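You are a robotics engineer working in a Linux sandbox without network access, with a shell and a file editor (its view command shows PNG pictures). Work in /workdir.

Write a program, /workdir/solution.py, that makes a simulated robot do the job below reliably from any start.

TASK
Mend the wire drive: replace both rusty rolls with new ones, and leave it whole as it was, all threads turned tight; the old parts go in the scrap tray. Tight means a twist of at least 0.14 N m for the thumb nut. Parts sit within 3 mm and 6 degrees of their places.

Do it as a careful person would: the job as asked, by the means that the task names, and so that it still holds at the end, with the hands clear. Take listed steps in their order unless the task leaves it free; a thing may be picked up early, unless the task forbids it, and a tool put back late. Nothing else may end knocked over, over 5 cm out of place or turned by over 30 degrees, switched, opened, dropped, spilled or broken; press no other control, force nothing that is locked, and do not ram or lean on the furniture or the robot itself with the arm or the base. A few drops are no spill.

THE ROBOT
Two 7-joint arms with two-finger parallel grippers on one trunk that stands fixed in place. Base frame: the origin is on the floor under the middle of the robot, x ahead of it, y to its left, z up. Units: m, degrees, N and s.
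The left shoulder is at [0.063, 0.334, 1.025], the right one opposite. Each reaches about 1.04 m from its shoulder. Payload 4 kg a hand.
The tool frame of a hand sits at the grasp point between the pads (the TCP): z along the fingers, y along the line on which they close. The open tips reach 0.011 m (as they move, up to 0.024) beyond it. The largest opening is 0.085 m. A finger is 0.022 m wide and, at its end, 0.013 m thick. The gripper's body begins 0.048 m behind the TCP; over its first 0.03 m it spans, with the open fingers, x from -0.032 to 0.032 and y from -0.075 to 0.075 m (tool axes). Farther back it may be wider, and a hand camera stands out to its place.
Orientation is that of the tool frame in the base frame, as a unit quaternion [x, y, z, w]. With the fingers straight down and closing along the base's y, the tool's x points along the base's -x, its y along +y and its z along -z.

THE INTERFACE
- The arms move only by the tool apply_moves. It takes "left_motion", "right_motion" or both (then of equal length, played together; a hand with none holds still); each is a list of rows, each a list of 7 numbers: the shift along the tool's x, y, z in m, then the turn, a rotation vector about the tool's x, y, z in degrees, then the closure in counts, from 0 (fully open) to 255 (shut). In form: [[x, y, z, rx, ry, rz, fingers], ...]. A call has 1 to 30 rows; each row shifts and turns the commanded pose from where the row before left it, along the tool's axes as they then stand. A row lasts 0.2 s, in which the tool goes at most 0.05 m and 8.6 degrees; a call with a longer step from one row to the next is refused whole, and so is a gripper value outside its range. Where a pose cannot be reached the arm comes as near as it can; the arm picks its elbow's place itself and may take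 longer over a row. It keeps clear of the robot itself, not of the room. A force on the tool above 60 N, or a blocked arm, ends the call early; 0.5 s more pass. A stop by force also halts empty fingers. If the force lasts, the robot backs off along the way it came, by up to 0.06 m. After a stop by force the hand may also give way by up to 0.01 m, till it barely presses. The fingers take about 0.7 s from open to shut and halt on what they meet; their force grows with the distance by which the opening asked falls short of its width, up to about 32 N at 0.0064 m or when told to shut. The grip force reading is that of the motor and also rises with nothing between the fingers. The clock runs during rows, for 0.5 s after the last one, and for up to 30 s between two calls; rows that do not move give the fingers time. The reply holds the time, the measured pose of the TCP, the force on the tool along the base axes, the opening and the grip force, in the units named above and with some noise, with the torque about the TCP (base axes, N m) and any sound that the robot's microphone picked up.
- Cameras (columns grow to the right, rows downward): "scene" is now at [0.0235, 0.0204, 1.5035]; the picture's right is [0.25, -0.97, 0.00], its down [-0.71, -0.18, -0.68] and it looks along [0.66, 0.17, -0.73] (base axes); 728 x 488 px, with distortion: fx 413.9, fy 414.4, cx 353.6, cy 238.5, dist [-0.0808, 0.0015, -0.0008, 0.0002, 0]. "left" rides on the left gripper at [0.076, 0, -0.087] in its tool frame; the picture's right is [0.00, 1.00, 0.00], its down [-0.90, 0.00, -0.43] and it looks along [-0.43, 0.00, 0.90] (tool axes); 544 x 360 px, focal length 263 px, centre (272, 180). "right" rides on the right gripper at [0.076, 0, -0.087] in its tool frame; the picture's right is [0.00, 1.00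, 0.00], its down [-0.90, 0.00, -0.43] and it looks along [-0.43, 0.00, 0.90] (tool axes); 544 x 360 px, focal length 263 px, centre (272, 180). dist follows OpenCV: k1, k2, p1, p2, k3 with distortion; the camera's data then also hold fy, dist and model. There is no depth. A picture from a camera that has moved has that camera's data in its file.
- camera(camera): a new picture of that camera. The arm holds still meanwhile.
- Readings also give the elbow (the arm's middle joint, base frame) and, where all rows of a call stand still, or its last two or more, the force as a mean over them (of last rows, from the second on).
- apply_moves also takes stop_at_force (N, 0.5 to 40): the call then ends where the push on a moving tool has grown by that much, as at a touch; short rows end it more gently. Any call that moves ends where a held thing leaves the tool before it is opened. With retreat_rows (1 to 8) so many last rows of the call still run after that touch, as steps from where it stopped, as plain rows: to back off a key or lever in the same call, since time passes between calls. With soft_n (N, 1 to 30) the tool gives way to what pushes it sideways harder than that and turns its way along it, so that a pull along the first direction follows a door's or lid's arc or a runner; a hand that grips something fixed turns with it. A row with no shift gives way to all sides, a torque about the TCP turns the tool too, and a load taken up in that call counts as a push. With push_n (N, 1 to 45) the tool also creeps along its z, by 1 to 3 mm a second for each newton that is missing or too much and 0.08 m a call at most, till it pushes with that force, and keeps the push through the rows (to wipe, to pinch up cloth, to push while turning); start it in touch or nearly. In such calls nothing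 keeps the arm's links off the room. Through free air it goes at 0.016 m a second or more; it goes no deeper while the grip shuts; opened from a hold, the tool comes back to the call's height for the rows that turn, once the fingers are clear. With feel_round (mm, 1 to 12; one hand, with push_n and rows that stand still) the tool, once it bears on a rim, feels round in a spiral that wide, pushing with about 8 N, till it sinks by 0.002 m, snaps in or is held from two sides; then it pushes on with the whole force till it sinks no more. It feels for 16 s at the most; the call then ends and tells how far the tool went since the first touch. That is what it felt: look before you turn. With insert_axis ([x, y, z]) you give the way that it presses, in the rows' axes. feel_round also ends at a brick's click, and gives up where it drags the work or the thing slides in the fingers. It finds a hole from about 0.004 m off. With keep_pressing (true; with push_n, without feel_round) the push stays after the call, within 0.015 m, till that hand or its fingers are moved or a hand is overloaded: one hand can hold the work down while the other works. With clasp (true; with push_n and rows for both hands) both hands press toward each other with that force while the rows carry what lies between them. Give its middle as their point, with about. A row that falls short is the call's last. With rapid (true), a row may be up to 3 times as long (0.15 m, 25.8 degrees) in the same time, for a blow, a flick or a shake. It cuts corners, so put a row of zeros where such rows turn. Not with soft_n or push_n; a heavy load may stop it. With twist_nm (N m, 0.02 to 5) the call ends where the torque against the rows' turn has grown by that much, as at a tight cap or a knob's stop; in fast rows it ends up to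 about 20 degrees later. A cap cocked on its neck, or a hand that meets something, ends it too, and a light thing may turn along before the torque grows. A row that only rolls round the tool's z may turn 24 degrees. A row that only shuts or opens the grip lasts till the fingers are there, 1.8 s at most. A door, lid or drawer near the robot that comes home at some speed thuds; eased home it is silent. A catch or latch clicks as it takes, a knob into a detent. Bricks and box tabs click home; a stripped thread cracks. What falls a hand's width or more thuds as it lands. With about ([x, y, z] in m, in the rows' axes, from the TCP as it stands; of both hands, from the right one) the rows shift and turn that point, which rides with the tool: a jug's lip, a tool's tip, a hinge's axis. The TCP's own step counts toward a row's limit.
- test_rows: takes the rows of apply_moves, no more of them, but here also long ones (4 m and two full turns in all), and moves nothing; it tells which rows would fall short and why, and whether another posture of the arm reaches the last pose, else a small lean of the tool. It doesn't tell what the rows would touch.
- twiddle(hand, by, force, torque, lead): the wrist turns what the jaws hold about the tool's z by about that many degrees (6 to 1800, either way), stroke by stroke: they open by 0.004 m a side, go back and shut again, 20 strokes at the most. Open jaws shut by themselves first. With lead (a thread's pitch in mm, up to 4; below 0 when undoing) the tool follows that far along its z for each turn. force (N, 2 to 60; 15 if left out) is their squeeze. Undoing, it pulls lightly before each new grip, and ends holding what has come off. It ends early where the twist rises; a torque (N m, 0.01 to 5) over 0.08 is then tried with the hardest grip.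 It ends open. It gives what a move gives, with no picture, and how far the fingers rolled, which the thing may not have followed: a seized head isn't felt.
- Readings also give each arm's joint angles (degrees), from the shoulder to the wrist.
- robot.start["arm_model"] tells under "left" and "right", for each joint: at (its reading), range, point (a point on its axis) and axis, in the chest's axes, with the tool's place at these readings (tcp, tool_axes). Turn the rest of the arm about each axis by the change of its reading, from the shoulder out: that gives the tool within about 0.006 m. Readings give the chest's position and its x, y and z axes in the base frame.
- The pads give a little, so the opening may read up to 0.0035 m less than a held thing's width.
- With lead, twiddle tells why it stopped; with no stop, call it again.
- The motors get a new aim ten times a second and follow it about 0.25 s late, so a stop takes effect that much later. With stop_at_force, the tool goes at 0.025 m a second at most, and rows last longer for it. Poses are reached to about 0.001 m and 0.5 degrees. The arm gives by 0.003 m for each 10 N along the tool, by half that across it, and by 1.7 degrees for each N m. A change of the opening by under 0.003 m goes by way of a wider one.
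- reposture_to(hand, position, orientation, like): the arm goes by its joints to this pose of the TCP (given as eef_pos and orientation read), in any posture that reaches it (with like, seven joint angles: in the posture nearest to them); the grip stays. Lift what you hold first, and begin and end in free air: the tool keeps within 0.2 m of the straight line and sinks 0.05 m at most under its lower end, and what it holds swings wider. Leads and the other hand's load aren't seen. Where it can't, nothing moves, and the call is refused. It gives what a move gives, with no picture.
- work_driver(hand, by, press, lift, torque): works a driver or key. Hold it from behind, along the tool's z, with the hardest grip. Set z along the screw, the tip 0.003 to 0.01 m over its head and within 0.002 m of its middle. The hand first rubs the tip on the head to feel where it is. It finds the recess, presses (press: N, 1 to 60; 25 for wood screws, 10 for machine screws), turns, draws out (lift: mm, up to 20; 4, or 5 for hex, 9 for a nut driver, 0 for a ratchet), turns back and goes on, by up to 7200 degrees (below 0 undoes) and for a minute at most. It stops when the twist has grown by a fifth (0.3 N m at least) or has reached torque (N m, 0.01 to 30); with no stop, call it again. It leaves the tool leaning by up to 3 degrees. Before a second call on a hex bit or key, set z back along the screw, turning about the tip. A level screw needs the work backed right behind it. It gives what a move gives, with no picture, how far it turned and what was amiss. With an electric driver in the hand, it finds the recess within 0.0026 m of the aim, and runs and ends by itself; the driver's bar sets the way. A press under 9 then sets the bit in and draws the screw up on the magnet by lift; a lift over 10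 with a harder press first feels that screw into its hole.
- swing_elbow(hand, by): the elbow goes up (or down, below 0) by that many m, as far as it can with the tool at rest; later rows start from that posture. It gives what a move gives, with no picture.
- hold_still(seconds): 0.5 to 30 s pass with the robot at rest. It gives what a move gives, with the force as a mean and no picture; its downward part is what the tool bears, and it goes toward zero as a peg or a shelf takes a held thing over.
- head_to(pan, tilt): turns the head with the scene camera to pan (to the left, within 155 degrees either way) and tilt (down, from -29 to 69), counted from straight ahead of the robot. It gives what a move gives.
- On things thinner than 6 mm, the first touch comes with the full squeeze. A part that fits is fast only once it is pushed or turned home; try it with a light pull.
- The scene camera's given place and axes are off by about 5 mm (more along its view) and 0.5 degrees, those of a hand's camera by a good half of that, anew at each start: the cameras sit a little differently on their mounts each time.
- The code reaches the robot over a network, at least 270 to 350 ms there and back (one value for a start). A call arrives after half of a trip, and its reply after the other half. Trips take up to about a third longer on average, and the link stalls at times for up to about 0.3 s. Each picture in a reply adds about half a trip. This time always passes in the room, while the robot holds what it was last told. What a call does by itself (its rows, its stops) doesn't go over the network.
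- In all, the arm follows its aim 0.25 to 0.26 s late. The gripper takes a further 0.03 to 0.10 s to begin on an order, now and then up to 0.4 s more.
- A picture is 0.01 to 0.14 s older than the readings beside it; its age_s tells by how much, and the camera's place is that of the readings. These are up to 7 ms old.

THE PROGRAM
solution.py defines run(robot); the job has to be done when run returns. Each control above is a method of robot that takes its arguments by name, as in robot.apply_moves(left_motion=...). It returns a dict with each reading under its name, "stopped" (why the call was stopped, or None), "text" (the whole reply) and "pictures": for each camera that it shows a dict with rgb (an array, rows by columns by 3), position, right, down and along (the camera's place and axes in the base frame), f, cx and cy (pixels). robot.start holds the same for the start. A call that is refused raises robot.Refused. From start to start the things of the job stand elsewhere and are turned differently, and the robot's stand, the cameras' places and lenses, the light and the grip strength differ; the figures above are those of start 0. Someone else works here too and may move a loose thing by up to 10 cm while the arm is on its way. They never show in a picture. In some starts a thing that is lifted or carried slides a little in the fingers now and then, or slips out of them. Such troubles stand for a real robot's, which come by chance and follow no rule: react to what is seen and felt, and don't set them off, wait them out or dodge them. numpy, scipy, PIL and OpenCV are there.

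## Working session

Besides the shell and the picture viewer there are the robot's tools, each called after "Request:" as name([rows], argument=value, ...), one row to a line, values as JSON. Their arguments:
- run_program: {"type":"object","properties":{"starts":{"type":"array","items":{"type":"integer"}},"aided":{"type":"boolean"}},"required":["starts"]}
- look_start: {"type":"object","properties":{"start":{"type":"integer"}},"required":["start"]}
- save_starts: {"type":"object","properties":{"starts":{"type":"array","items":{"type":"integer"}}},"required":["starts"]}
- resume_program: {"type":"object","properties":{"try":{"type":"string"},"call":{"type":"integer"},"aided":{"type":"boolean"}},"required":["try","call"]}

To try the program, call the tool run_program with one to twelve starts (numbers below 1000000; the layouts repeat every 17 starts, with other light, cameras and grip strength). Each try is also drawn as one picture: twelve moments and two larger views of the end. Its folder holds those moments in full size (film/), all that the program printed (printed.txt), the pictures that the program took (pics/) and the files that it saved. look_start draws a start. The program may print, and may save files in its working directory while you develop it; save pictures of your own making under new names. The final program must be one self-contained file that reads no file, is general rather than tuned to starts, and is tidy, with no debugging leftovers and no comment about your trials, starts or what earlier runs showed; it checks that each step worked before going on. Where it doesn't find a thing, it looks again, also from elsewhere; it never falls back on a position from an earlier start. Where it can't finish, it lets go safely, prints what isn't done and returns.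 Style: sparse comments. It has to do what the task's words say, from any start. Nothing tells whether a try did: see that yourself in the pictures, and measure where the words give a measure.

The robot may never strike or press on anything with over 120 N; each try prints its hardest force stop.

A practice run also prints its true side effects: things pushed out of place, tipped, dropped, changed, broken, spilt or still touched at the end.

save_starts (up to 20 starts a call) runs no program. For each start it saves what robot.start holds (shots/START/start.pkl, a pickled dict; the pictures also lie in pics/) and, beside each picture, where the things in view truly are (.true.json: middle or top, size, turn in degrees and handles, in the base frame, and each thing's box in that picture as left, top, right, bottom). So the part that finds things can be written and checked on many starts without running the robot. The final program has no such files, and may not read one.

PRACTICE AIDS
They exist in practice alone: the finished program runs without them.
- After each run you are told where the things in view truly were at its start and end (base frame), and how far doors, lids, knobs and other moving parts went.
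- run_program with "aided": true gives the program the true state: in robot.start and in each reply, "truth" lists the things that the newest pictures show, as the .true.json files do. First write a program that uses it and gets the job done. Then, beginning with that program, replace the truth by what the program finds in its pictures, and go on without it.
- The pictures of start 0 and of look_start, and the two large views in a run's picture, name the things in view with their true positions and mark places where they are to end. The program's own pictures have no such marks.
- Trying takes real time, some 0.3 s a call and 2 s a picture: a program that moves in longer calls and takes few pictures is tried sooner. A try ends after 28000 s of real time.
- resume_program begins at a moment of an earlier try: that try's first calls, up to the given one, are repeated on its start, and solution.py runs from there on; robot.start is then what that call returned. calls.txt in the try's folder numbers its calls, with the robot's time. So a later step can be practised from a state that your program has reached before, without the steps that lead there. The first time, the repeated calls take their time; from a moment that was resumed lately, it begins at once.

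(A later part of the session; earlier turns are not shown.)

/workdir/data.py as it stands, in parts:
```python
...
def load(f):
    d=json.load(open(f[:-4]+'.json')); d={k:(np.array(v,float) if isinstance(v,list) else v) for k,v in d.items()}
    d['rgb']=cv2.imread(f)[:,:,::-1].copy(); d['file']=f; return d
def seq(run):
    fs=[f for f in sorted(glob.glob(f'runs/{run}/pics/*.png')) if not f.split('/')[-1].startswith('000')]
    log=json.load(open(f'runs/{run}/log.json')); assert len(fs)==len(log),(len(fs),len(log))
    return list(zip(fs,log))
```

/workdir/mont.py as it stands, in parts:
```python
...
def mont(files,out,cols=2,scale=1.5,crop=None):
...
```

View /workdir/tmp/m.png

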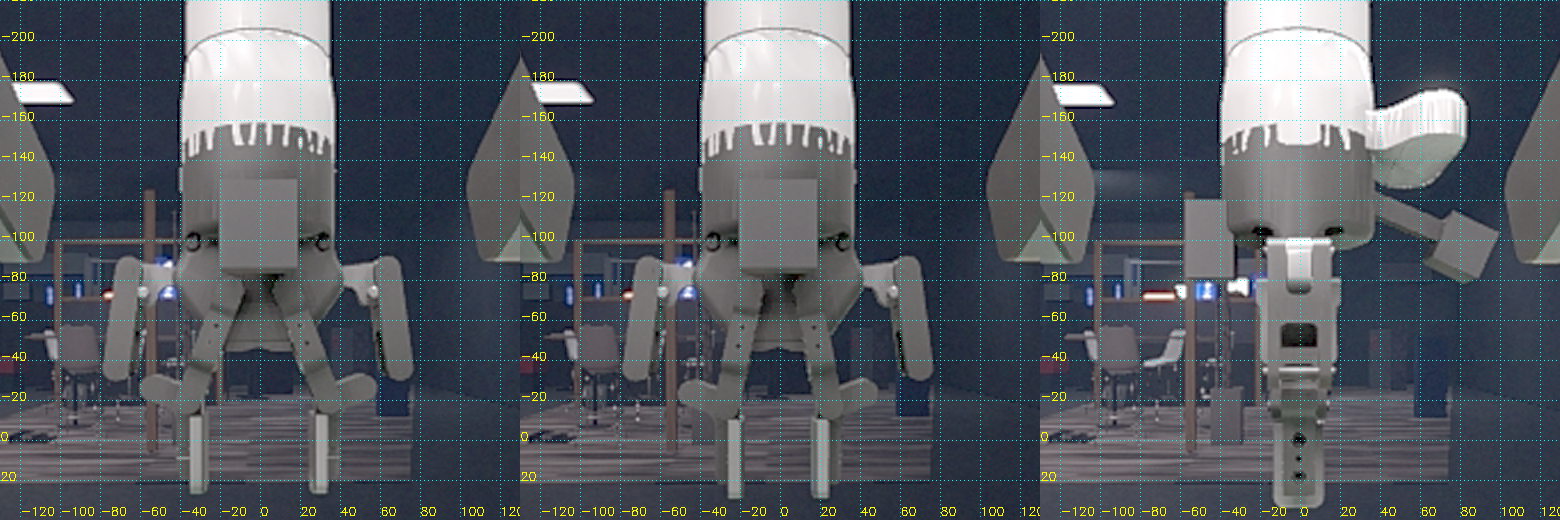

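```bash
cd /workdir; ls; ls runs; cat lib0.py; cat mont.py data.py ortho.py
```

```text
data.py
lib0.py
mont.py
ortho.py
pics
runs
shots
solution.py
start0
tmp
002_start0
003_start0
004_start0
005_start0
005_start12
005_start13
005_start16
006_start12
006_start13
007_start0
008_start0
008_start14
008_start15
008_start2
008_start6
008_start7
009_start0
import numpy as np, cv2, math
from scipy.spatial.transform import Rotation as Rot
def down(yaw, lean=0.0):
    return Rot.from_euler('z',yaw,degrees=True)*Rot.from_quat([0,1,0,0])*Rot.from_euler('y',lean,degrees=True)
def rodr(a,t):
    K=np.array([[0,-a[2],a[1]],[a[2],0,-a[0]],[-a[1],a[0],0]])
    return np.eye(3)+math.sin(t)*K+(1-math.cos(t))*K@K
class Kin:
    def __init__(s,start,side):
        m=start['arm_model'][side]; c=np.array(start['chest position'])
        s.q0=np.array(m['at']); s.rng=np.array(m['range']); s.pt=np.array(m['point'])+c
        s.ax=np.array(m['axis']); s.ax/=np.linalg.norm(s.ax,axis=1)[:,None]
        s.tcp=np.array(m['tcp'])+c; s.R0=Rot.from_matrix(np.array(m['tool_axes']).T).as_matrix()
    def fk(s,q):
        R=np.eye(3); t=np.zeros(3); P=[];A=[]
        for i in range(7):
            P.append(R@s.pt[i]+t); A.append(R@s.ax[i])
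            Ri=rodr(s.ax[i],math.radians(q[i]-s.q0[i]))
            t=t+R@(s.pt[i]-Ri@s.pt[i]); R=R@Ri
        return R@s.tcp+t,R@s.R0,np.array(P),np.array(A)
    def ik(s,p,R,q,it=60):
        q=np.array(q,float); Rm=R.as_matrix()
        for k in range(it):
            x,Rx,P,A=s.fk(q)
            e=np.r_[p-x,0.3*Rot.from_matrix(Rm@Rx.T).as_rotvec(),-0.01*math.radians(q[2])]
            J=np.vstack([np.cross(A,x-P).T,0.3*A.T,0.01*np.eye(7)[2]])
            d=np.linalg.solve(J.T@J+1e-5*np.eye(7),J.T@e)
            d*=min(1,0.4/max(1e-9,np.abs(d).max()))
            q=q+np.degrees(d); q[6]=(q[6]+180)%360-180
            q[:6]=np.clip(q[:6],s.rng[:6,0],s.rng[:6,1])
            if np.abs(d).max()<1e-4: break
        return q,np.linalg.norm(e[:6])
class Arm:
    def __init__(s,robot,side):
        s.robot=robot; s.side=side; s.last=robot.start; s.g=0; s.sync()
    def sync(s): s.cp,s.cR=s.p,s.R
    @property
    def p(s): return np.array(s.last[s.side+'_eef_pos'])
    @property
    def q(s): return np.array(s.last[s.side+'_joint angles'])
    @property
    def R(s): return Rot.from_quat(s.last[s.side+'_orientation'])
    def rows(s,p,R,step=0.045,ang=8.0,g=None):
        p0,R0=s.cp,s.cR
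        rv=(R0.inv()*R).as_rotvec()
        n=max(1,math.ceil(np.linalg.norm(p-p0)/step),math.ceil(np.degrees(np.linalg.norm(rv))/ang))
        out=[]
        for i in range(n):
            Ri=R0*Rot.from_rotvec(rv*i/n)
            out.append([*map(float,Ri.inv().apply((p-p0)/n)),*map(float,np.degrees(rv/n)),s.g if g is None else g])
        return out
    def raw(s,rows,**kw):
        s.last=s.robot.apply_moves(**{s.side+'_motion':rows},**kw)
        for r in rows:
            s.cp=s.cp+s.cR.apply(r[:3]); s.cR=s.cR*Rot.from_rotvec(r[3:6],degrees=True)
        if s.last['stopped'] or 'push_n' in kw or 'soft_n' in kw: s.sync()
        return s.last
    def go(s,p,R,step=0.045,g=None,**kw):
        if g is not None: s.g=g
        rows=s.rows(np.array(p,float),R,step)
        for i in range(0,len(rows),30): s.raw(rows[i:i+30],**kw)
        return s.last
    def grip(s,g):
        s.g=g; return s.raw([[0,0,0,0,0,0,g]])
    def call(s,name,**kw):
        s.last=getattr(s.robot,name)(hand=s.side,**kw); s.sync(); return s.last
    def show(s,tag=''):
        other='left' if s.side=='right' else 'right'
        keep=[l.replace(s.side+'_','') for l in s.last['text'].split('\n') if not l.startswith((other,'chest','head',s.side+'_elbow',s.side+'_orient',s.side+' joints allow',s.side+'_joint',s.side+'_finger'))]
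        t=' '.join(keep)
        for a,b in (('time_s: ','t'),('eef_pos: ',''),('mean force: ','mF'),('force: ','F'),('ft_torque: ','T'),('grip_width: ','w'),(', ',' '),('the commanded pose','cp'),('the force on the tool changed by as much as was asked','touch')): t=t.replace(a,b)
        print('#',tag,t,'j7',round(s.q[6]))

def cnt(w): return int(np.clip(round(255*(1-w/0.0852)),0,255))
def truth(r,names=('thumb nut','keeper bar','rusty roll','new roll')):
    print('   T:',[(t['name'],t['centre'],t['yaw'],t['tilt']) for t in r['truth'] if t['name'] in names])
CAMP=np.array([0.076,0,-0.087]); CAMA=np.array([-0.4305,0,0.9026]); CAMD=np.array([-0.9026,0,-0.4305])
def seed(side): return [20,50,0,60,0,70,0] if side=='left' else [0,50,0,60,0,70,0]
def view(target,R,dist,up=0.12):
    d=CAMA-up*CAMD; d/=np.linalg.norm(d)
    return np.array(target)-R.apply(CAMP+d*dist)
def tilt(az,deg):
    a=math.radians(az); return Rot.from_rotvec(np.array([math.sin(a),-math.cos(a),0])*deg,degrees=True)
def post(A,K,p,R):
    q,e=K.ik(np.array(p),R,seed(A.side))
    if e>1e-3 or abs(q[6])>170: print('no ik',np.round(p,3),np.round(q)); return False
    try: A.call('reposture_to',position=[float(x) for x in p],orientation=list(R.as_quat()),like=list(q))
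    except A.robot.Refused as ex: print('refused',ex); return False
    return True
import sys,cv2,numpy as np
def mont(files,out,cols=2,scale=1.5,crop=None):
    ims=[]
    for f in files:
        a=cv2.imread(f) if isinstance(f,str) else f
        if crop: a=a[crop[1]:crop[3],crop[0]:crop[2]]
        a=cv2.resize(a,None,fx=scale,fy=scale,interpolation=cv2.INTER_CUBIC)
        if isinstance(f,str): cv2.putText(a,'/'.join(f.split('/')[-3::2]),(4,14),0,0.5,(0,255,255),1)
        ims.append(a)
    h=max(i.shape[0] for i in ims); w=max(i.shape[1] for i in ims)
    ims=[np.pad(i,((0,h-i.shape[0]),(0,w-i.shape[1]),(0,0))) for i in ims]
    while len(ims)%cols: ims.append(np.zeros_like(ims[0]))
    cv2.imwrite(out,np.vstack([np.hstack(ims[k:k+cols]) for k in range(0,len(ims),cols)]))
if __name__=='__main__':
    mont(sys.argv[3:],'tmp/m.png',int(sys.argv[1]),float(sys.argv[2]))
import json,glob,cv2,numpy as np
def load(f):
    d=json.load(open(f[:-4]+'.json')); d={k:(np.array(v,float) if isinstance(v,list) else v) for k,v in d.items()}
    d['rgb']=cv2.imread(f)[:,:,::-1].copy(); d['file']=f; return d
def seq(run):
    fs=[f for f in sorted(glob.glob(f'runs/{run}/pics/*.png')) if not f.split('/')[-1].startswith('000')]
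    log=json.load(open(f'runs/{run}/log.json')); assert len(fs)==len(log),(len(fs),len(log))
    return list(zip(fs,log))
import numpy as np,cv2
def proj(c,P):
    d=P-c['position']; z=d@c['along']
    return np.stack([c['cx']+c['f']*(d@c['right'])/z,c['cy']+c['f']*(d@c['down'])/z],-1)
def ortho(c,org,yaw,z,xr,yr,res):
    X,Y=np.meshgrid(np.arange(xr[1],xr[0],-res),np.arange(yr[1],yr[0],-res),indexing='ij')
    a=np.radians(yaw); P=np.stack([org[0]+X*np.cos(a)-Y*np.sin(a),org[1]+X*np.sin(a)+Y*np.cos(a),X*0+z],-1)
    uv=proj(c,P).astype(np.float32)
    return cv2.remap(np.ascontiguousarray(c['rgb'][:,:,::-1]),uv[...,0],uv[...,1],cv2.INTER_CUBIC)
def grid(im,xr,yr,res,step=0.02):
    for x in np.arange(np.ceil(xr[0]/step)*step,xr[1],step):
        r=int(round((xr[1]-x)/res)); im[min(r,im.shape[0]-1),::4]=(255,255,0); cv2.putText(im,'%d'%round(x*1000),(0,r),0,0.4,(0,255,255))
    for y in np.arange(np.ceil(yr[0]/step)*step,yr[1],step):
        r=int(round((yr[1]-y)/res)); im[::4,min(r,im.shape[1]-1)]=(255,255,0); cv2.putText(im,'%d'%round(y*1000),(r,10),0,0.4,(0,255,255))
    return im
```

```bash
cd /workdir; cat runs/008_start6/solution.py | sed -n '1,400p' | tail -n 260
```

```text
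import numpy as np, cv2, math
from scipy.spatial.transform import Rotation as Rot
def down(yaw, lean=0.0):
    return Rot.from_euler('z',yaw,degrees=True)*Rot.from_quat([0,1,0,0])*Rot.from_euler('y',lean,degrees=True)
def rodr(a,t):
    K=np.array([[0,-a[2],a[1]],[a[2],0,-a[0]],[-a[1],a[0],0]])
    return np.eye(3)+math.sin(t)*K+(1-math.cos(t))*K@K
class Kin:
    def __init__(s,start,side):
        m=start['arm_model'][side]; c=np.array(start['chest position'])
        s.q0=np.array(m['at']); s.rng=np.array(m['range']); s.pt=np.array(m['point'])+c
        s.ax=np.array(m['axis']); s.ax/=np.linalg.norm(s.ax,axis=1)[:,None]
        s.tcp=np.array(m['tcp'])+c; s.R0=Rot.from_matrix(np.array(m['tool_axes']).T).as_matrix()
    def fk(s,q):
        R=np.eye(3); t=np.zeros(3); P=[];A=[]
        for i in range(7):
            P.append(R@s.pt[i]+t); A.append(R@s.ax[i])
            Ri=rodr(s.ax[i],math.radians(q[i]-s.q0[i]))
            t=t+R@(s.pt[i]-Ri@s.pt[i]); R=R@Ri
        return R@s.tcp+t,R@s.R0,np.array(P),np.array(A)
    def ik(s,p,R,q,it=60):
        q=np.array(q,float); Rm=R.as_matrix()
        for k in range(it):
            x,Rx,P,A=s.fk(q)
            e=np.r_[p-x,0.3*Rot.from_matrix(Rm@Rx.T).as_rotvec(),-0.01*math.radians(q[2])]
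            J=np.vstack([np.cross(A,x-P).T,0.3*A.T,0.01*np.eye(7)[2]])
            d=np.linalg.solve(J.T@J+1e-5*np.eye(7),J.T@e)
            d*=min(1,0.4/max(1e-9,np.abs(d).max()))
            q=q+np.degrees(d); q[6]=(q[6]+180)%360-180
            q[:6]=np.clip(q[:6],s.rng[:6,0],s.rng[:6,1])
            if np.abs(d).max()<1e-4: break
        return q,np.linalg.norm(e[:6])
class Arm:
    def __init__(s,robot,side):
        s.robot=robot; s.side=side; s.last=robot.start; s.g=0; s.sync()
    def sync(s): s.cp,s.cR=s.p,s.R
    @property
    def p(s): return np.array(s.last[s.side+'_eef_pos'])
    @property
    def q(s): return np.array(s.last[s.side+'_joint angles'])
    @property
    def R(s): return Rot.from_quat(s.last[s.side+'_orientation'])
    def rows(s,p,R,step=0.045,ang=8.0,g=None):
        p0,R0=s.cp,s.cR
        rv=(R0.inv()*R).as_rotvec()
        n=max(1,math.ceil(np.linalg.norm(p-p0)/step),math.ceil(np.degrees(np.linalg.norm(rv))/ang))
        out=[]
        for i in range(n):
            Ri=R0*Rot.from_rotvec(rv*i/n)
            out.append([*map(float,Ri.inv().apply((p-p0)/n)),*map(float,np.degrees(rv/n)),s.g if g is None else g])
        return out
    def raw(s,rows,**kw):
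        s.last=s.robot.apply_moves(**{s.side+'_motion':rows},**kw)
        for r in rows:
            s.cp=s.cp+s.cR.apply(r[:3]); s.cR=s.cR*Rot.from_rotvec(r[3:6],degrees=True)
        if s.last['stopped'] or 'push_n' in kw or 'soft_n' in kw: s.sync()
        return s.last
    def go(s,p,R,step=0.045,g=None,**kw):
        if g is not None: s.g=g
        rows=s.rows(np.array(p,float),R,step)
        for i in range(0,len(rows),30): s.raw(rows[i:i+30],**kw)
        return s.last
    def grip(s,g):
        s.g=g; return s.raw([[0,0,0,0,0,0,g]])
    def call(s,name,**kw):
        s.last=getattr(s.robot,name)(hand=s.side,**kw); s.sync(); return s.last
    def show(s,tag=''):
        other='left' if s.side=='right' else 'right'
        keep=[l.replace(s.side+'_','') for l in s.last['text'].split('\n') if not l.startswith((other,'chest','head',s.side+'_elbow',s.side+'_orient',s.side+' joints allow',s.side+'_joint',s.side+'_finger'))]
        t=' '.join(keep)
        for a,b in (('time_s: ','t'),('eef_pos: ',''),('mean force: ','mF'),('force: ','F'),('ft_torque: ','T'),('grip_width: ','w'),(', ',' '),('the commanded pose','cp'),('the force on the tool changed by as much as was asked','touch')): t=t.replace(a,b)
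        print('#',tag,t,'j7',round(s.q[6]))

def cnt(w): return int(np.clip(round(255*(1-w/0.0852)),0,255))
def truth(r,names=('thumb nut','keeper bar','rusty roll','new roll')):
    print('   T:',[(t['name'],t['centre'],t['yaw'],t['tilt']) for t in r['truth'] if t['name'] in names])
CAMP=np.array([0.076,0,-0.087]); CAMA=np.array([-0.4305,0,0.9026]); CAMD=np.array([-0.9026,0,-0.4305])
def seed(side): return [20,50,0,60,0,70,0] if side=='left' else [0,50,0,60,0,70,0]
def view(target,R,dist,up=0.12):
    d=CAMA-up*CAMD; d/=np.linalg.norm(d)
    return np.array(target)-R.apply(CAMP+d*dist)
def tilt(az,deg):
    a=math.radians(az); return Rot.from_rotvec(np.array([math.sin(a),-math.cos(a),0])*deg,degrees=True)
def post(A,K,p,R):
    q,e=K.ik(np.array(p),R,seed(A.side))
    if e>1e-3 or abs(q[6])>170: print('no ik',np.round(p,3),np.round(q)); return False
    try: A.call('reposture_to',position=[float(x) for x in p],orientation=list(R.as_quat()),like=list(q))
    except A.robot.Refused as ex: print('refused',ex); return False
    return True
import json
def run(robot):
    rng=np.random.default_rng(int(robot.start['left_eef_pos'][0]*1e4))
    L=Arm(robot,'left'); Rt=Arm(robot,'right'); K=Kin(robot.start,'left')
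    known={}; log=[]
    def note(r):
        for n in set(t['name'] for t in r['truth']): known[n]=[t for t in r['truth'] if t['name']==n]
    note(robot.start); T=robot.start['truth']
    c=np.array(known['keeper bar'][0]['centre']); news=[t['centre'] for t in known['new roll']]
    def cam(tag,name=None):
        r=robot.camera(camera='left'); note(r); log.append((tag,r['truth'],L.last['left_eef_pos'],L.last['left_grip_width'])); json.dump(log,open('log.json','w'))
        if name:
            ts=[t for t in r['truth'] if t['name']==name]
            if not ts: print('   none',tag); return None
            t=min(ts,key=lambda t:np.linalg.norm(np.array(t['centre'])-L.p))
            print('   T',tag,t['centre'],t['yaw'],t['tilt'],'in hand',np.round(L.R.inv().apply(np.array(t['centre'])-L.p)*1000,1)); return np.array(t['centre'])
    Rt.go([0.42,-0.42,1.1],down(0))
    R=down(-90)
    post(L,K,[c[0]-0.02,c[1],0.92],R)
    def up(z=0.885): L.go([*L.cp[:2],z],L.cR)
    def exact(p,RR=R,tol=0.0004):
        p=np.array(p); L.go(p,RR)
        for k in range(4):
            e=p-L.p
            if np.linalg.norm(e[:2])<tol: break
            L.go(L.cp+0.8*e,L.cR)
        print('   exact',k,np.round((L.p-p)*1000,1))
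    def put(xy,z,w,name):
        L.go([*xy,0.885],R); L.go([*xy,z+0.008],R); cam('held low '+name,name); L.go([*xy,z-0.008],R,stop_at_force=4); L.show('put'); L.grip(cnt(w)); L.go(L.cp+[0,0,0.04],R); cam('put '+name,name); up()
    roll=lambda deg,dz=0.0,g=255,s=22.5: [[0,0,dz/math.ceil(abs(deg)/s),0,0,deg/math.ceil(abs(deg)/s),g]]*math.ceil(abs(deg)/s)
    still=lambda n,g=255: [[0]*6+[g]]*n
    spots=[]
    for x,y in [(x,y) for y in (0.06,0.0,-0.06,0.11,-0.11) for x in(-0.17,-0.11)]:
        p=c[:2]+[x,y]
        if all(np.linalg.norm(p-np.array(t['centre'][:2]))>(0.058 if t['name']=='new roll' else 0.11) for t in T if t['name'] in('new roll','scrap tray')): spots.append(p)
    print(np.round(spots,3))
    studs=[c[:2]+[0,0.036],c[:2]-[0,0.036]]
    def recentre(s,z,j7,g):
        e=L.R.inv().apply(np.array([*s,z])-L.p); 
        if np.linalg.norm(L.p-L.cp)<0.0012: e=L.cR.inv().apply(np.array([*s,z])-L.cp)
        else: L.sync()
        L.raw([[0]*6+[g]]+[[*map(float,e),0,0,0,g]]+roll(j7-L.q[6],g=g))
    for i,s in enumerate(studs):
        L.go([*s,0.885],R,g=cnt(0.038)); L.go([*s,0.852],R,step=0.02)
        for k in range(12):
            recentre(s,0.852+0.00078*k,145,cnt(0.036))
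            L.raw(still(1)+roll(-292,-0.0008)+([[0,0,-0.003,0,0,0,255]]+still(3) if k>5 else [])); 
            if k>5:
                L.show('pull%d'%k)
                if L.last['left_force'][2]>-2.5:
                    L.g=255; L.go(L.cp+[0,0,0.01],L.cR,stop_at_force=5); L.show('lift')
                    if not L.last['stopped']: break
        up(); cam('nut off','thumb nut'); put(spots[i],0.77,0.036,'thumb nut')
    L.go([*c[:2],0.885],R,g=cnt(0.032)); cam('bar on studs','keeper bar'); exact([*c[:2],0.8405]); L.grip(255); L.show('bar')
    L.go(L.cp+[0,0,0.022],R,stop_at_force=6); L.show('lift'); up(); cam('bar off','keeper bar')
    bs=max(spots[2:],key=lambda p:min(np.linalg.norm((p-np.array(q[:2]))*[1,0.5]) for q in spots[:2]+news))
    put(bs,0.765,0.034,'keeper bar')
    tray=np.array(known['scrap tray'][0]['centre'][:2]); a=math.radians(known['scrap tray'][0]['yaw'])
    for s,sg in zip(studs,(1,-1)):
        L.go([*s,0.885],R,g=cnt(0.052)); cam('rusty on stud','rusty roll'); exact([*s,0.8266]); L.grip(255); L.show('rusty')
        L.go(L.cp+[0,0,0.034],R,stop_at_force=6); L.show('lift'); up(); cam('rusty off','rusty roll')
        put(tray+sg*0.026*np.array([math.cos(a),math.sin(a)]),0.768,0.046,'rusty roll')
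    L.g=0
    for RR,d in((R,0.19),(tilt(90,-25)*R,0.19),(tilt(0,35)*R,0.2)):
        L.go(view([*c[:2],0.805],RR,d),RR); cam('bare')
    L.go([c[0]-0.02,c[1],0.92],R)
    news=[p for p in news if np.hypot(p[0]-0.063,p[1]-0.334)<0.72]
    for src,s in zip(news,studs):
        L.go([*src[:2],0.885],R,g=cnt(0.054)); L.go([*src[:2],0.82],R); p=cam('new lying','new roll')
        L.go([*p[:2],0.79],R); L.go([*p[:2],0.755],R,stop_at_force=4); L.show('table'); L.go(L.cp+[0,0,0.003],R); L.grip(255); L.show('new')
        L.go(L.cp+[0,0,0.04],R); cam('new held','new roll')
        up(); L.go([*s,0.885],R); p=cam('new held','new roll'); off=rng.normal(0,0.0008,2); print('off',np.round(off*1000,1))
        exact([*(s+off+(L.p-p)[:2]),0.862]); cam('new over','new roll')
        for k in range(3):
            L.go([*L.cp[:2],0.82],R,stop_at_force=5); L.show('touch'); p=cam('new touch','new roll')
            if L.p[2]<0.8285: break
            L.raw(still(3),push_n=10,feel_round=3); L.show('feel')
        L.grip(cnt(0.052)); up(); cam('new mounted','new roll')
    L.go([*bs,0.885],R,g=cnt(0.036)); L.go([*bs,0.82],R); b=cam('bar lying','keeper bar')
    L.go([*b[:2],0.78],R); L.go([*b[:2],0.755],R,stop_at_force=4); L.show('table'); L.go(L.cp+[0,0,0.001],R); L.grip(255); L.show('bar'); up()
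    L.go([*c[:2],0.885],R); p=cam('bar held','keeper bar'); off=rng.normal(0,0.0006,2); print('off',np.round(off*1000,1))
    exact([*(c[:2]+off+(L.p-p)[:2]),0.864]); cam('bar over','keeper bar')
    for k in range(3):
        L.go([*L.cp[:2],0.832],R,stop_at_force=5); L.show('touch'); p=cam('bar touch','keeper bar')
        if p[2]<0.8205: break
        L.raw(still(3),push_n=10,feel_round=3); L.show('feel')
    L.grip(cnt(0.032)); up(); cam('bar mounted','keeper bar')
    for i,s in enumerate(studs):
        L.go([*spots[i],0.885],R,g=cnt(0.04)); L.go([*spots[i],0.82],R); p=cam('nut lying','thumb nut'); L.go([*p[:2],0.769],R); L.grip(255); L.go(L.cp+[0,0,0.03],R); cam('nut held','thumb nut'); up()
        L.go([*s,0.885],R); L.raw(roll(-145-L.q[6])); p=cam('nut held','thumb nut'); off=rng.normal(0,0.0006,2); print('off',np.round(off*1000,1))
        exact([*(s+off+(L.p-p)[:2]),0.868],L.cR); cam('nut over','thumb nut')
        L.go([*L.cp[:2],0.85],L.cR,stop_at_force=4); L.show('touch'); cam('nut touch','thumb nut')
        if i==0: L.raw(still(3),push_n=6,feel_round=2); L.show('feel'); cam('nut felt','thumb nut')
        L.raw(roll(290),push_n=5,twist_nm=0.15); L.show('start'); cam('nut started','thumb nut')
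        L.raw([[0,0,-0.003,0,0,0,255]]+still(3)); L.show('pull'); L.raw([[0,0,0.002,0,0,0,255]]); cam('nut pulled','thumb nut')
        z0=L.p[2]
        for k in range(10):
            recentre(s,z0-0.0008*k,-145,cnt(0.036))
            L.grip(255)
            L.raw(roll(292,0.0008,s=22.5 if k<5 else 10),twist_nm=0.1); L.show('turn%d'%k)
            if L.last['stopped']: break
            if k==4 and i==0:
                L.call('twiddle',by=720,lead=1.0,force=20,torque=0.2); L.show('twiddle'); break
        cam('nut down','thumb nut')
        L.grip(255)
        for k in range(8):
            L.raw([[0,0,0,0,0,3,255]]+still(2)); L.show('tight')
            if L.last['left_ft_torque'][2]>0.25: break
        L.grip(cnt(0.038)); up(); cam('nut done','thumb nut')
```

```bash
cd /workdir; python3 -c "
from mont import *
mont([f'shots/{i}/pics/000_scene.png' for i in (0,1,4,9,13,15)],'tmp/m.png',2,1.2)
"; ls shots/0 shots/0/pics; cat shots/0/pics/000_scene.json; echo; python3 -c "
import json
for t in json.load(open('shots/0/pics/000_scene.true.json')): print(t)
" 2>&1 | head -30
```

```text
shots/0:
pics
start.pkl

shots/0/pics:
000_left.json
000_left.png
000_left.true.json
000_right.json
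000_right.png
000_right.true.json
000_scene.json
000_scene.png
000_scene.true.json
{"position": [0.0235, 0.0204, 1.5035], "right": [0.2479, -0.9688, 0.0], "down": [-0.7085, -0.1813, -0.682], "along": [0.6607, 0.1691, -0.7314], "f": 413.9, "cx": 353.6, "cy": 238.5, "fy": 414.4, "dist": [-0.0808, 0.0015, -0.0008, 0.0002, 0], "model": "radial", "age_s": 0.045}
time_s
things
```

View /workdir/tmp/m.png

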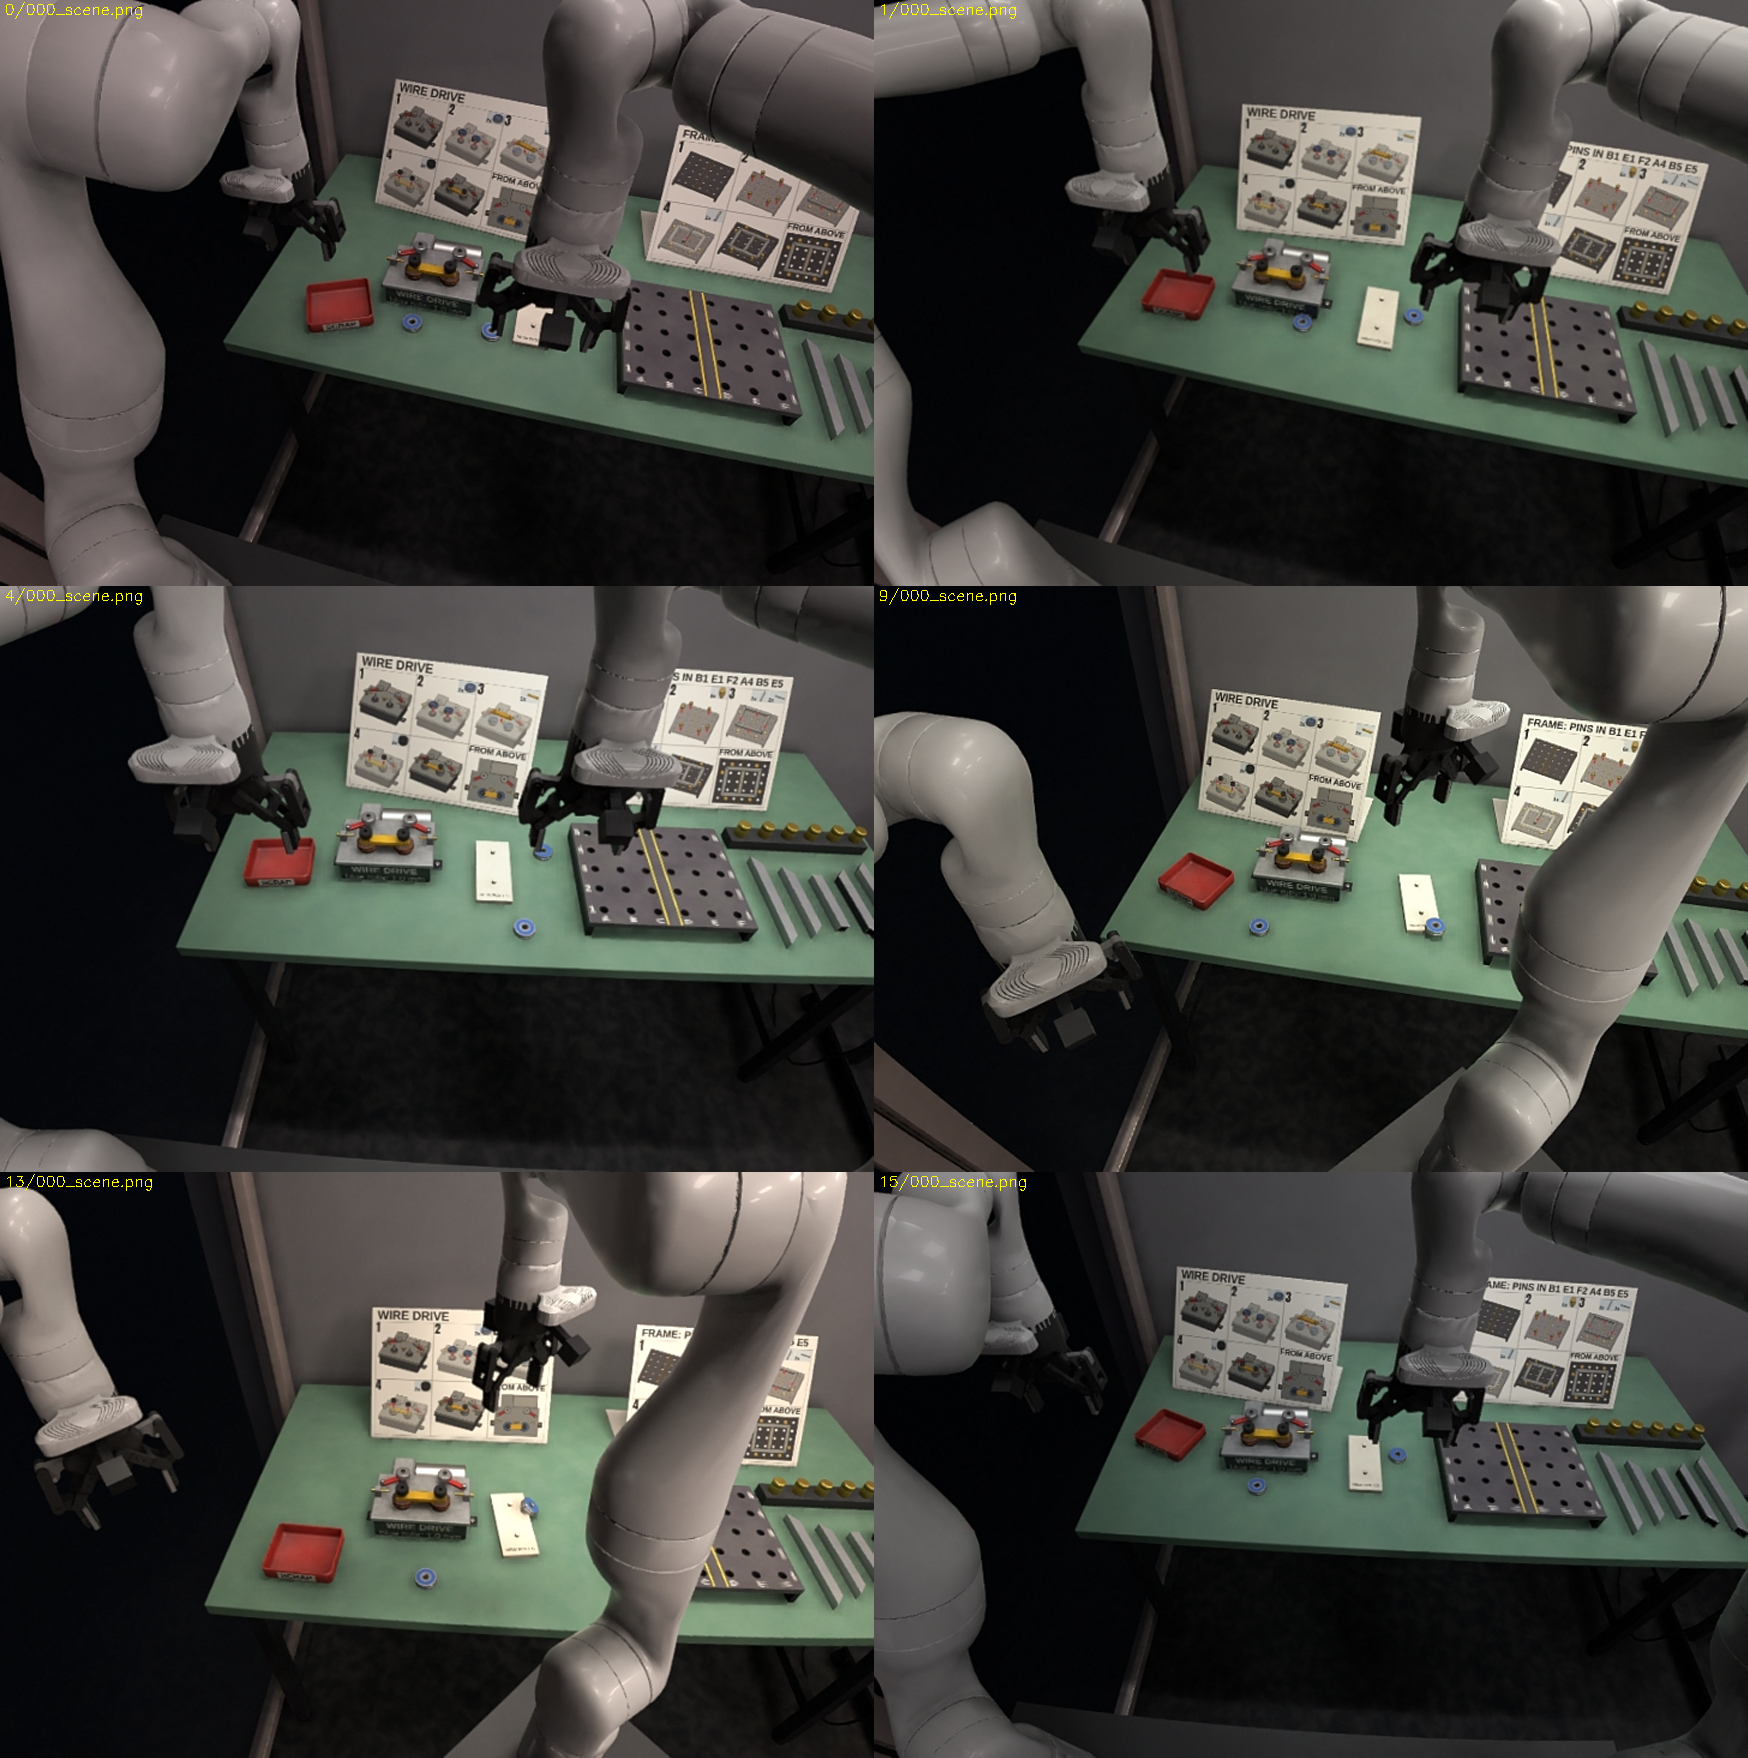

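```bash
cd /workdir; python3 -c "
from mont import *
from data import *
S=seq('005_start0')
print([(f.split('/')[-1],l[0]) for f,l in S])
mont([f for f,l in S[1:13]],'tmp/m.png',3,1.15)
S=seq('008_start6')
print([(i,l[0]) for i,(f,l) in enumerate(S)])
"; python3 -c "
import json
for t in json.load(open('/workdir/shots/0/pics/000_scene.true.json'))['things']: print(t)
" 
```

```text
[('005_scene.png', 'parked'), ('007_left.png', 'high'), ('010_left.png', 'drive'), ('012_left.png', 'drive'), ('015_left.png', 'drive'), ('017_left.png', 'drive'), ('020_left.png', 'drive'), ('022_left.png', 'drive'), ('061_left.png', 'scrap tray'), ('064_left.png', 'new roll'), ('067_left.png', 'new roll'), ('070_left.png', 'new roll'), ('073_left.png', 'new roll')]
[(0, 'nut off'), (1, 'held low thumb nut'), (2, 'put thumb nut'), (3, 'nut off'), (4, 'held low thumb nut'), (5, 'put thumb nut'), (6, 'bar on studs'), (7, 'bar off'), (8, 'held low keeper bar'), (9, 'put keeper bar'), (10, 'rusty on stud'), (11, 'rusty off'), (12, 'held low rusty roll'), (13, 'put rusty roll'), (14, 'rusty on stud'), (15, 'rusty off'), (16, 'held low rusty roll'), (17, 'put rusty roll'), (18, 'bare'), (19, 'bare'), (20, 'bare'), (21, 'new lying'), (22, 'new held'), (23, 'new held'), (24, 'new over'), (25, 'new touch'), (26, 'new mounted'), (27, 'new lying'), (28, 'new held'), (29, 'new held'), (30, 'new over'), (31, 'new touch'), (32, 'new touch'), (33, 'new mounted'), (34, 'bar lying'), (35, 'bar held'), (36, 'bar over'), (37, 'bar touch'), (38, 'bar mounted'), (39, 'nut lying'), (40, 'nut held'), (41, 'nut held'), (42, 'nut over'), (43, 'nut touch'), (44, 'nut felt'), (45, 'nut started'), (46, 'nut pulled'), (47, 'nut down'), (48, 'nut done'), (49, 'nut lying'), (50, 'nut held'), (51, 'nut held'), (52, 'nut over'),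 (53, 'nut touch'), (54, 'nut started'), (55, 'nut pulled'), (56, 'nut down'), (57, 'nut done')]
{'name': 'new roll', 'centre': [0.636, 0.033, 0.746], 'size': [0.04, 0.04, 0.012], 'yaw': -52.0, 'tilt': 0, 'foot_top_z': [0.74, 0.752], 'box': [401, 269, 417, 285]}
{'name': 'new roll', 'centre': [0.619, 0.189, 0.746], 'size': [0.04, 0.04, 0.012], 'yaw': -20.0, 'tilt': 0, 'foot_top_z': [0.74, 0.752], 'box': [335, 261, 352, 277]}
{'name': 'keeper bar', 'centre': [0.704, 0.17, 0.819], 'size': [0.096, 0.02, 0.008], 'yaw': -90.0, 'tilt': 0, 'foot_top_z': [0.815, 0.823], 'box': [339, 220, 381, 233]}
{'name': 'thumb nut', 'centre': [0.704, 0.206, 0.833], 'size': [0.026, 0.026, 0.018], 'yaw': -90.0, 'tilt': 0, 'foot_top_z': [0.824, 0.842], 'box': [340, 212, 351, 223]}
{'name': 'thumb nut', 'centre': [0.704, 0.134, 0.833], 'size': [0.026, 0.026, 0.018], 'yaw': -90.0, 'tilt': 0, 'foot_top_z': [0.824, 0.842], 'box': [370, 217, 381, 228]}
{'name': 'rusty roll', 'centre': [0.704, 0.206, 0.809], 'size': [0.04, 0.04, 0.012], 'yaw': -90.0, 'tilt': 0, 'foot_top_z': [0.803, 0.815], 'box': [338, 220, 354, 233]}
{'name': 'rusty roll', 'centre': [0.704, 0.134, 0.809], 'size': [0.04, 0.04, 0.012], 'yaw': -90.0, 'tilt': 0, 'foot_top_z': [0.803, 0.815], 'box': [366, 225, 383, 238]}
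{'name': 'scrap', 'top': [0.622, 0.343, 0.744], 'size': [0.124, 0.104], 'yaw': -66.0}
{'name': 'scrap tray', 'centre': [0.622, 0.343, 0.755], 'size': [0.13, 0.11, 0.03], 'yaw': -66.0, 'tilt': 0, 'foot_top_z': [0.74, 0.77], 'box': [255, 232, 312, 277]}
```

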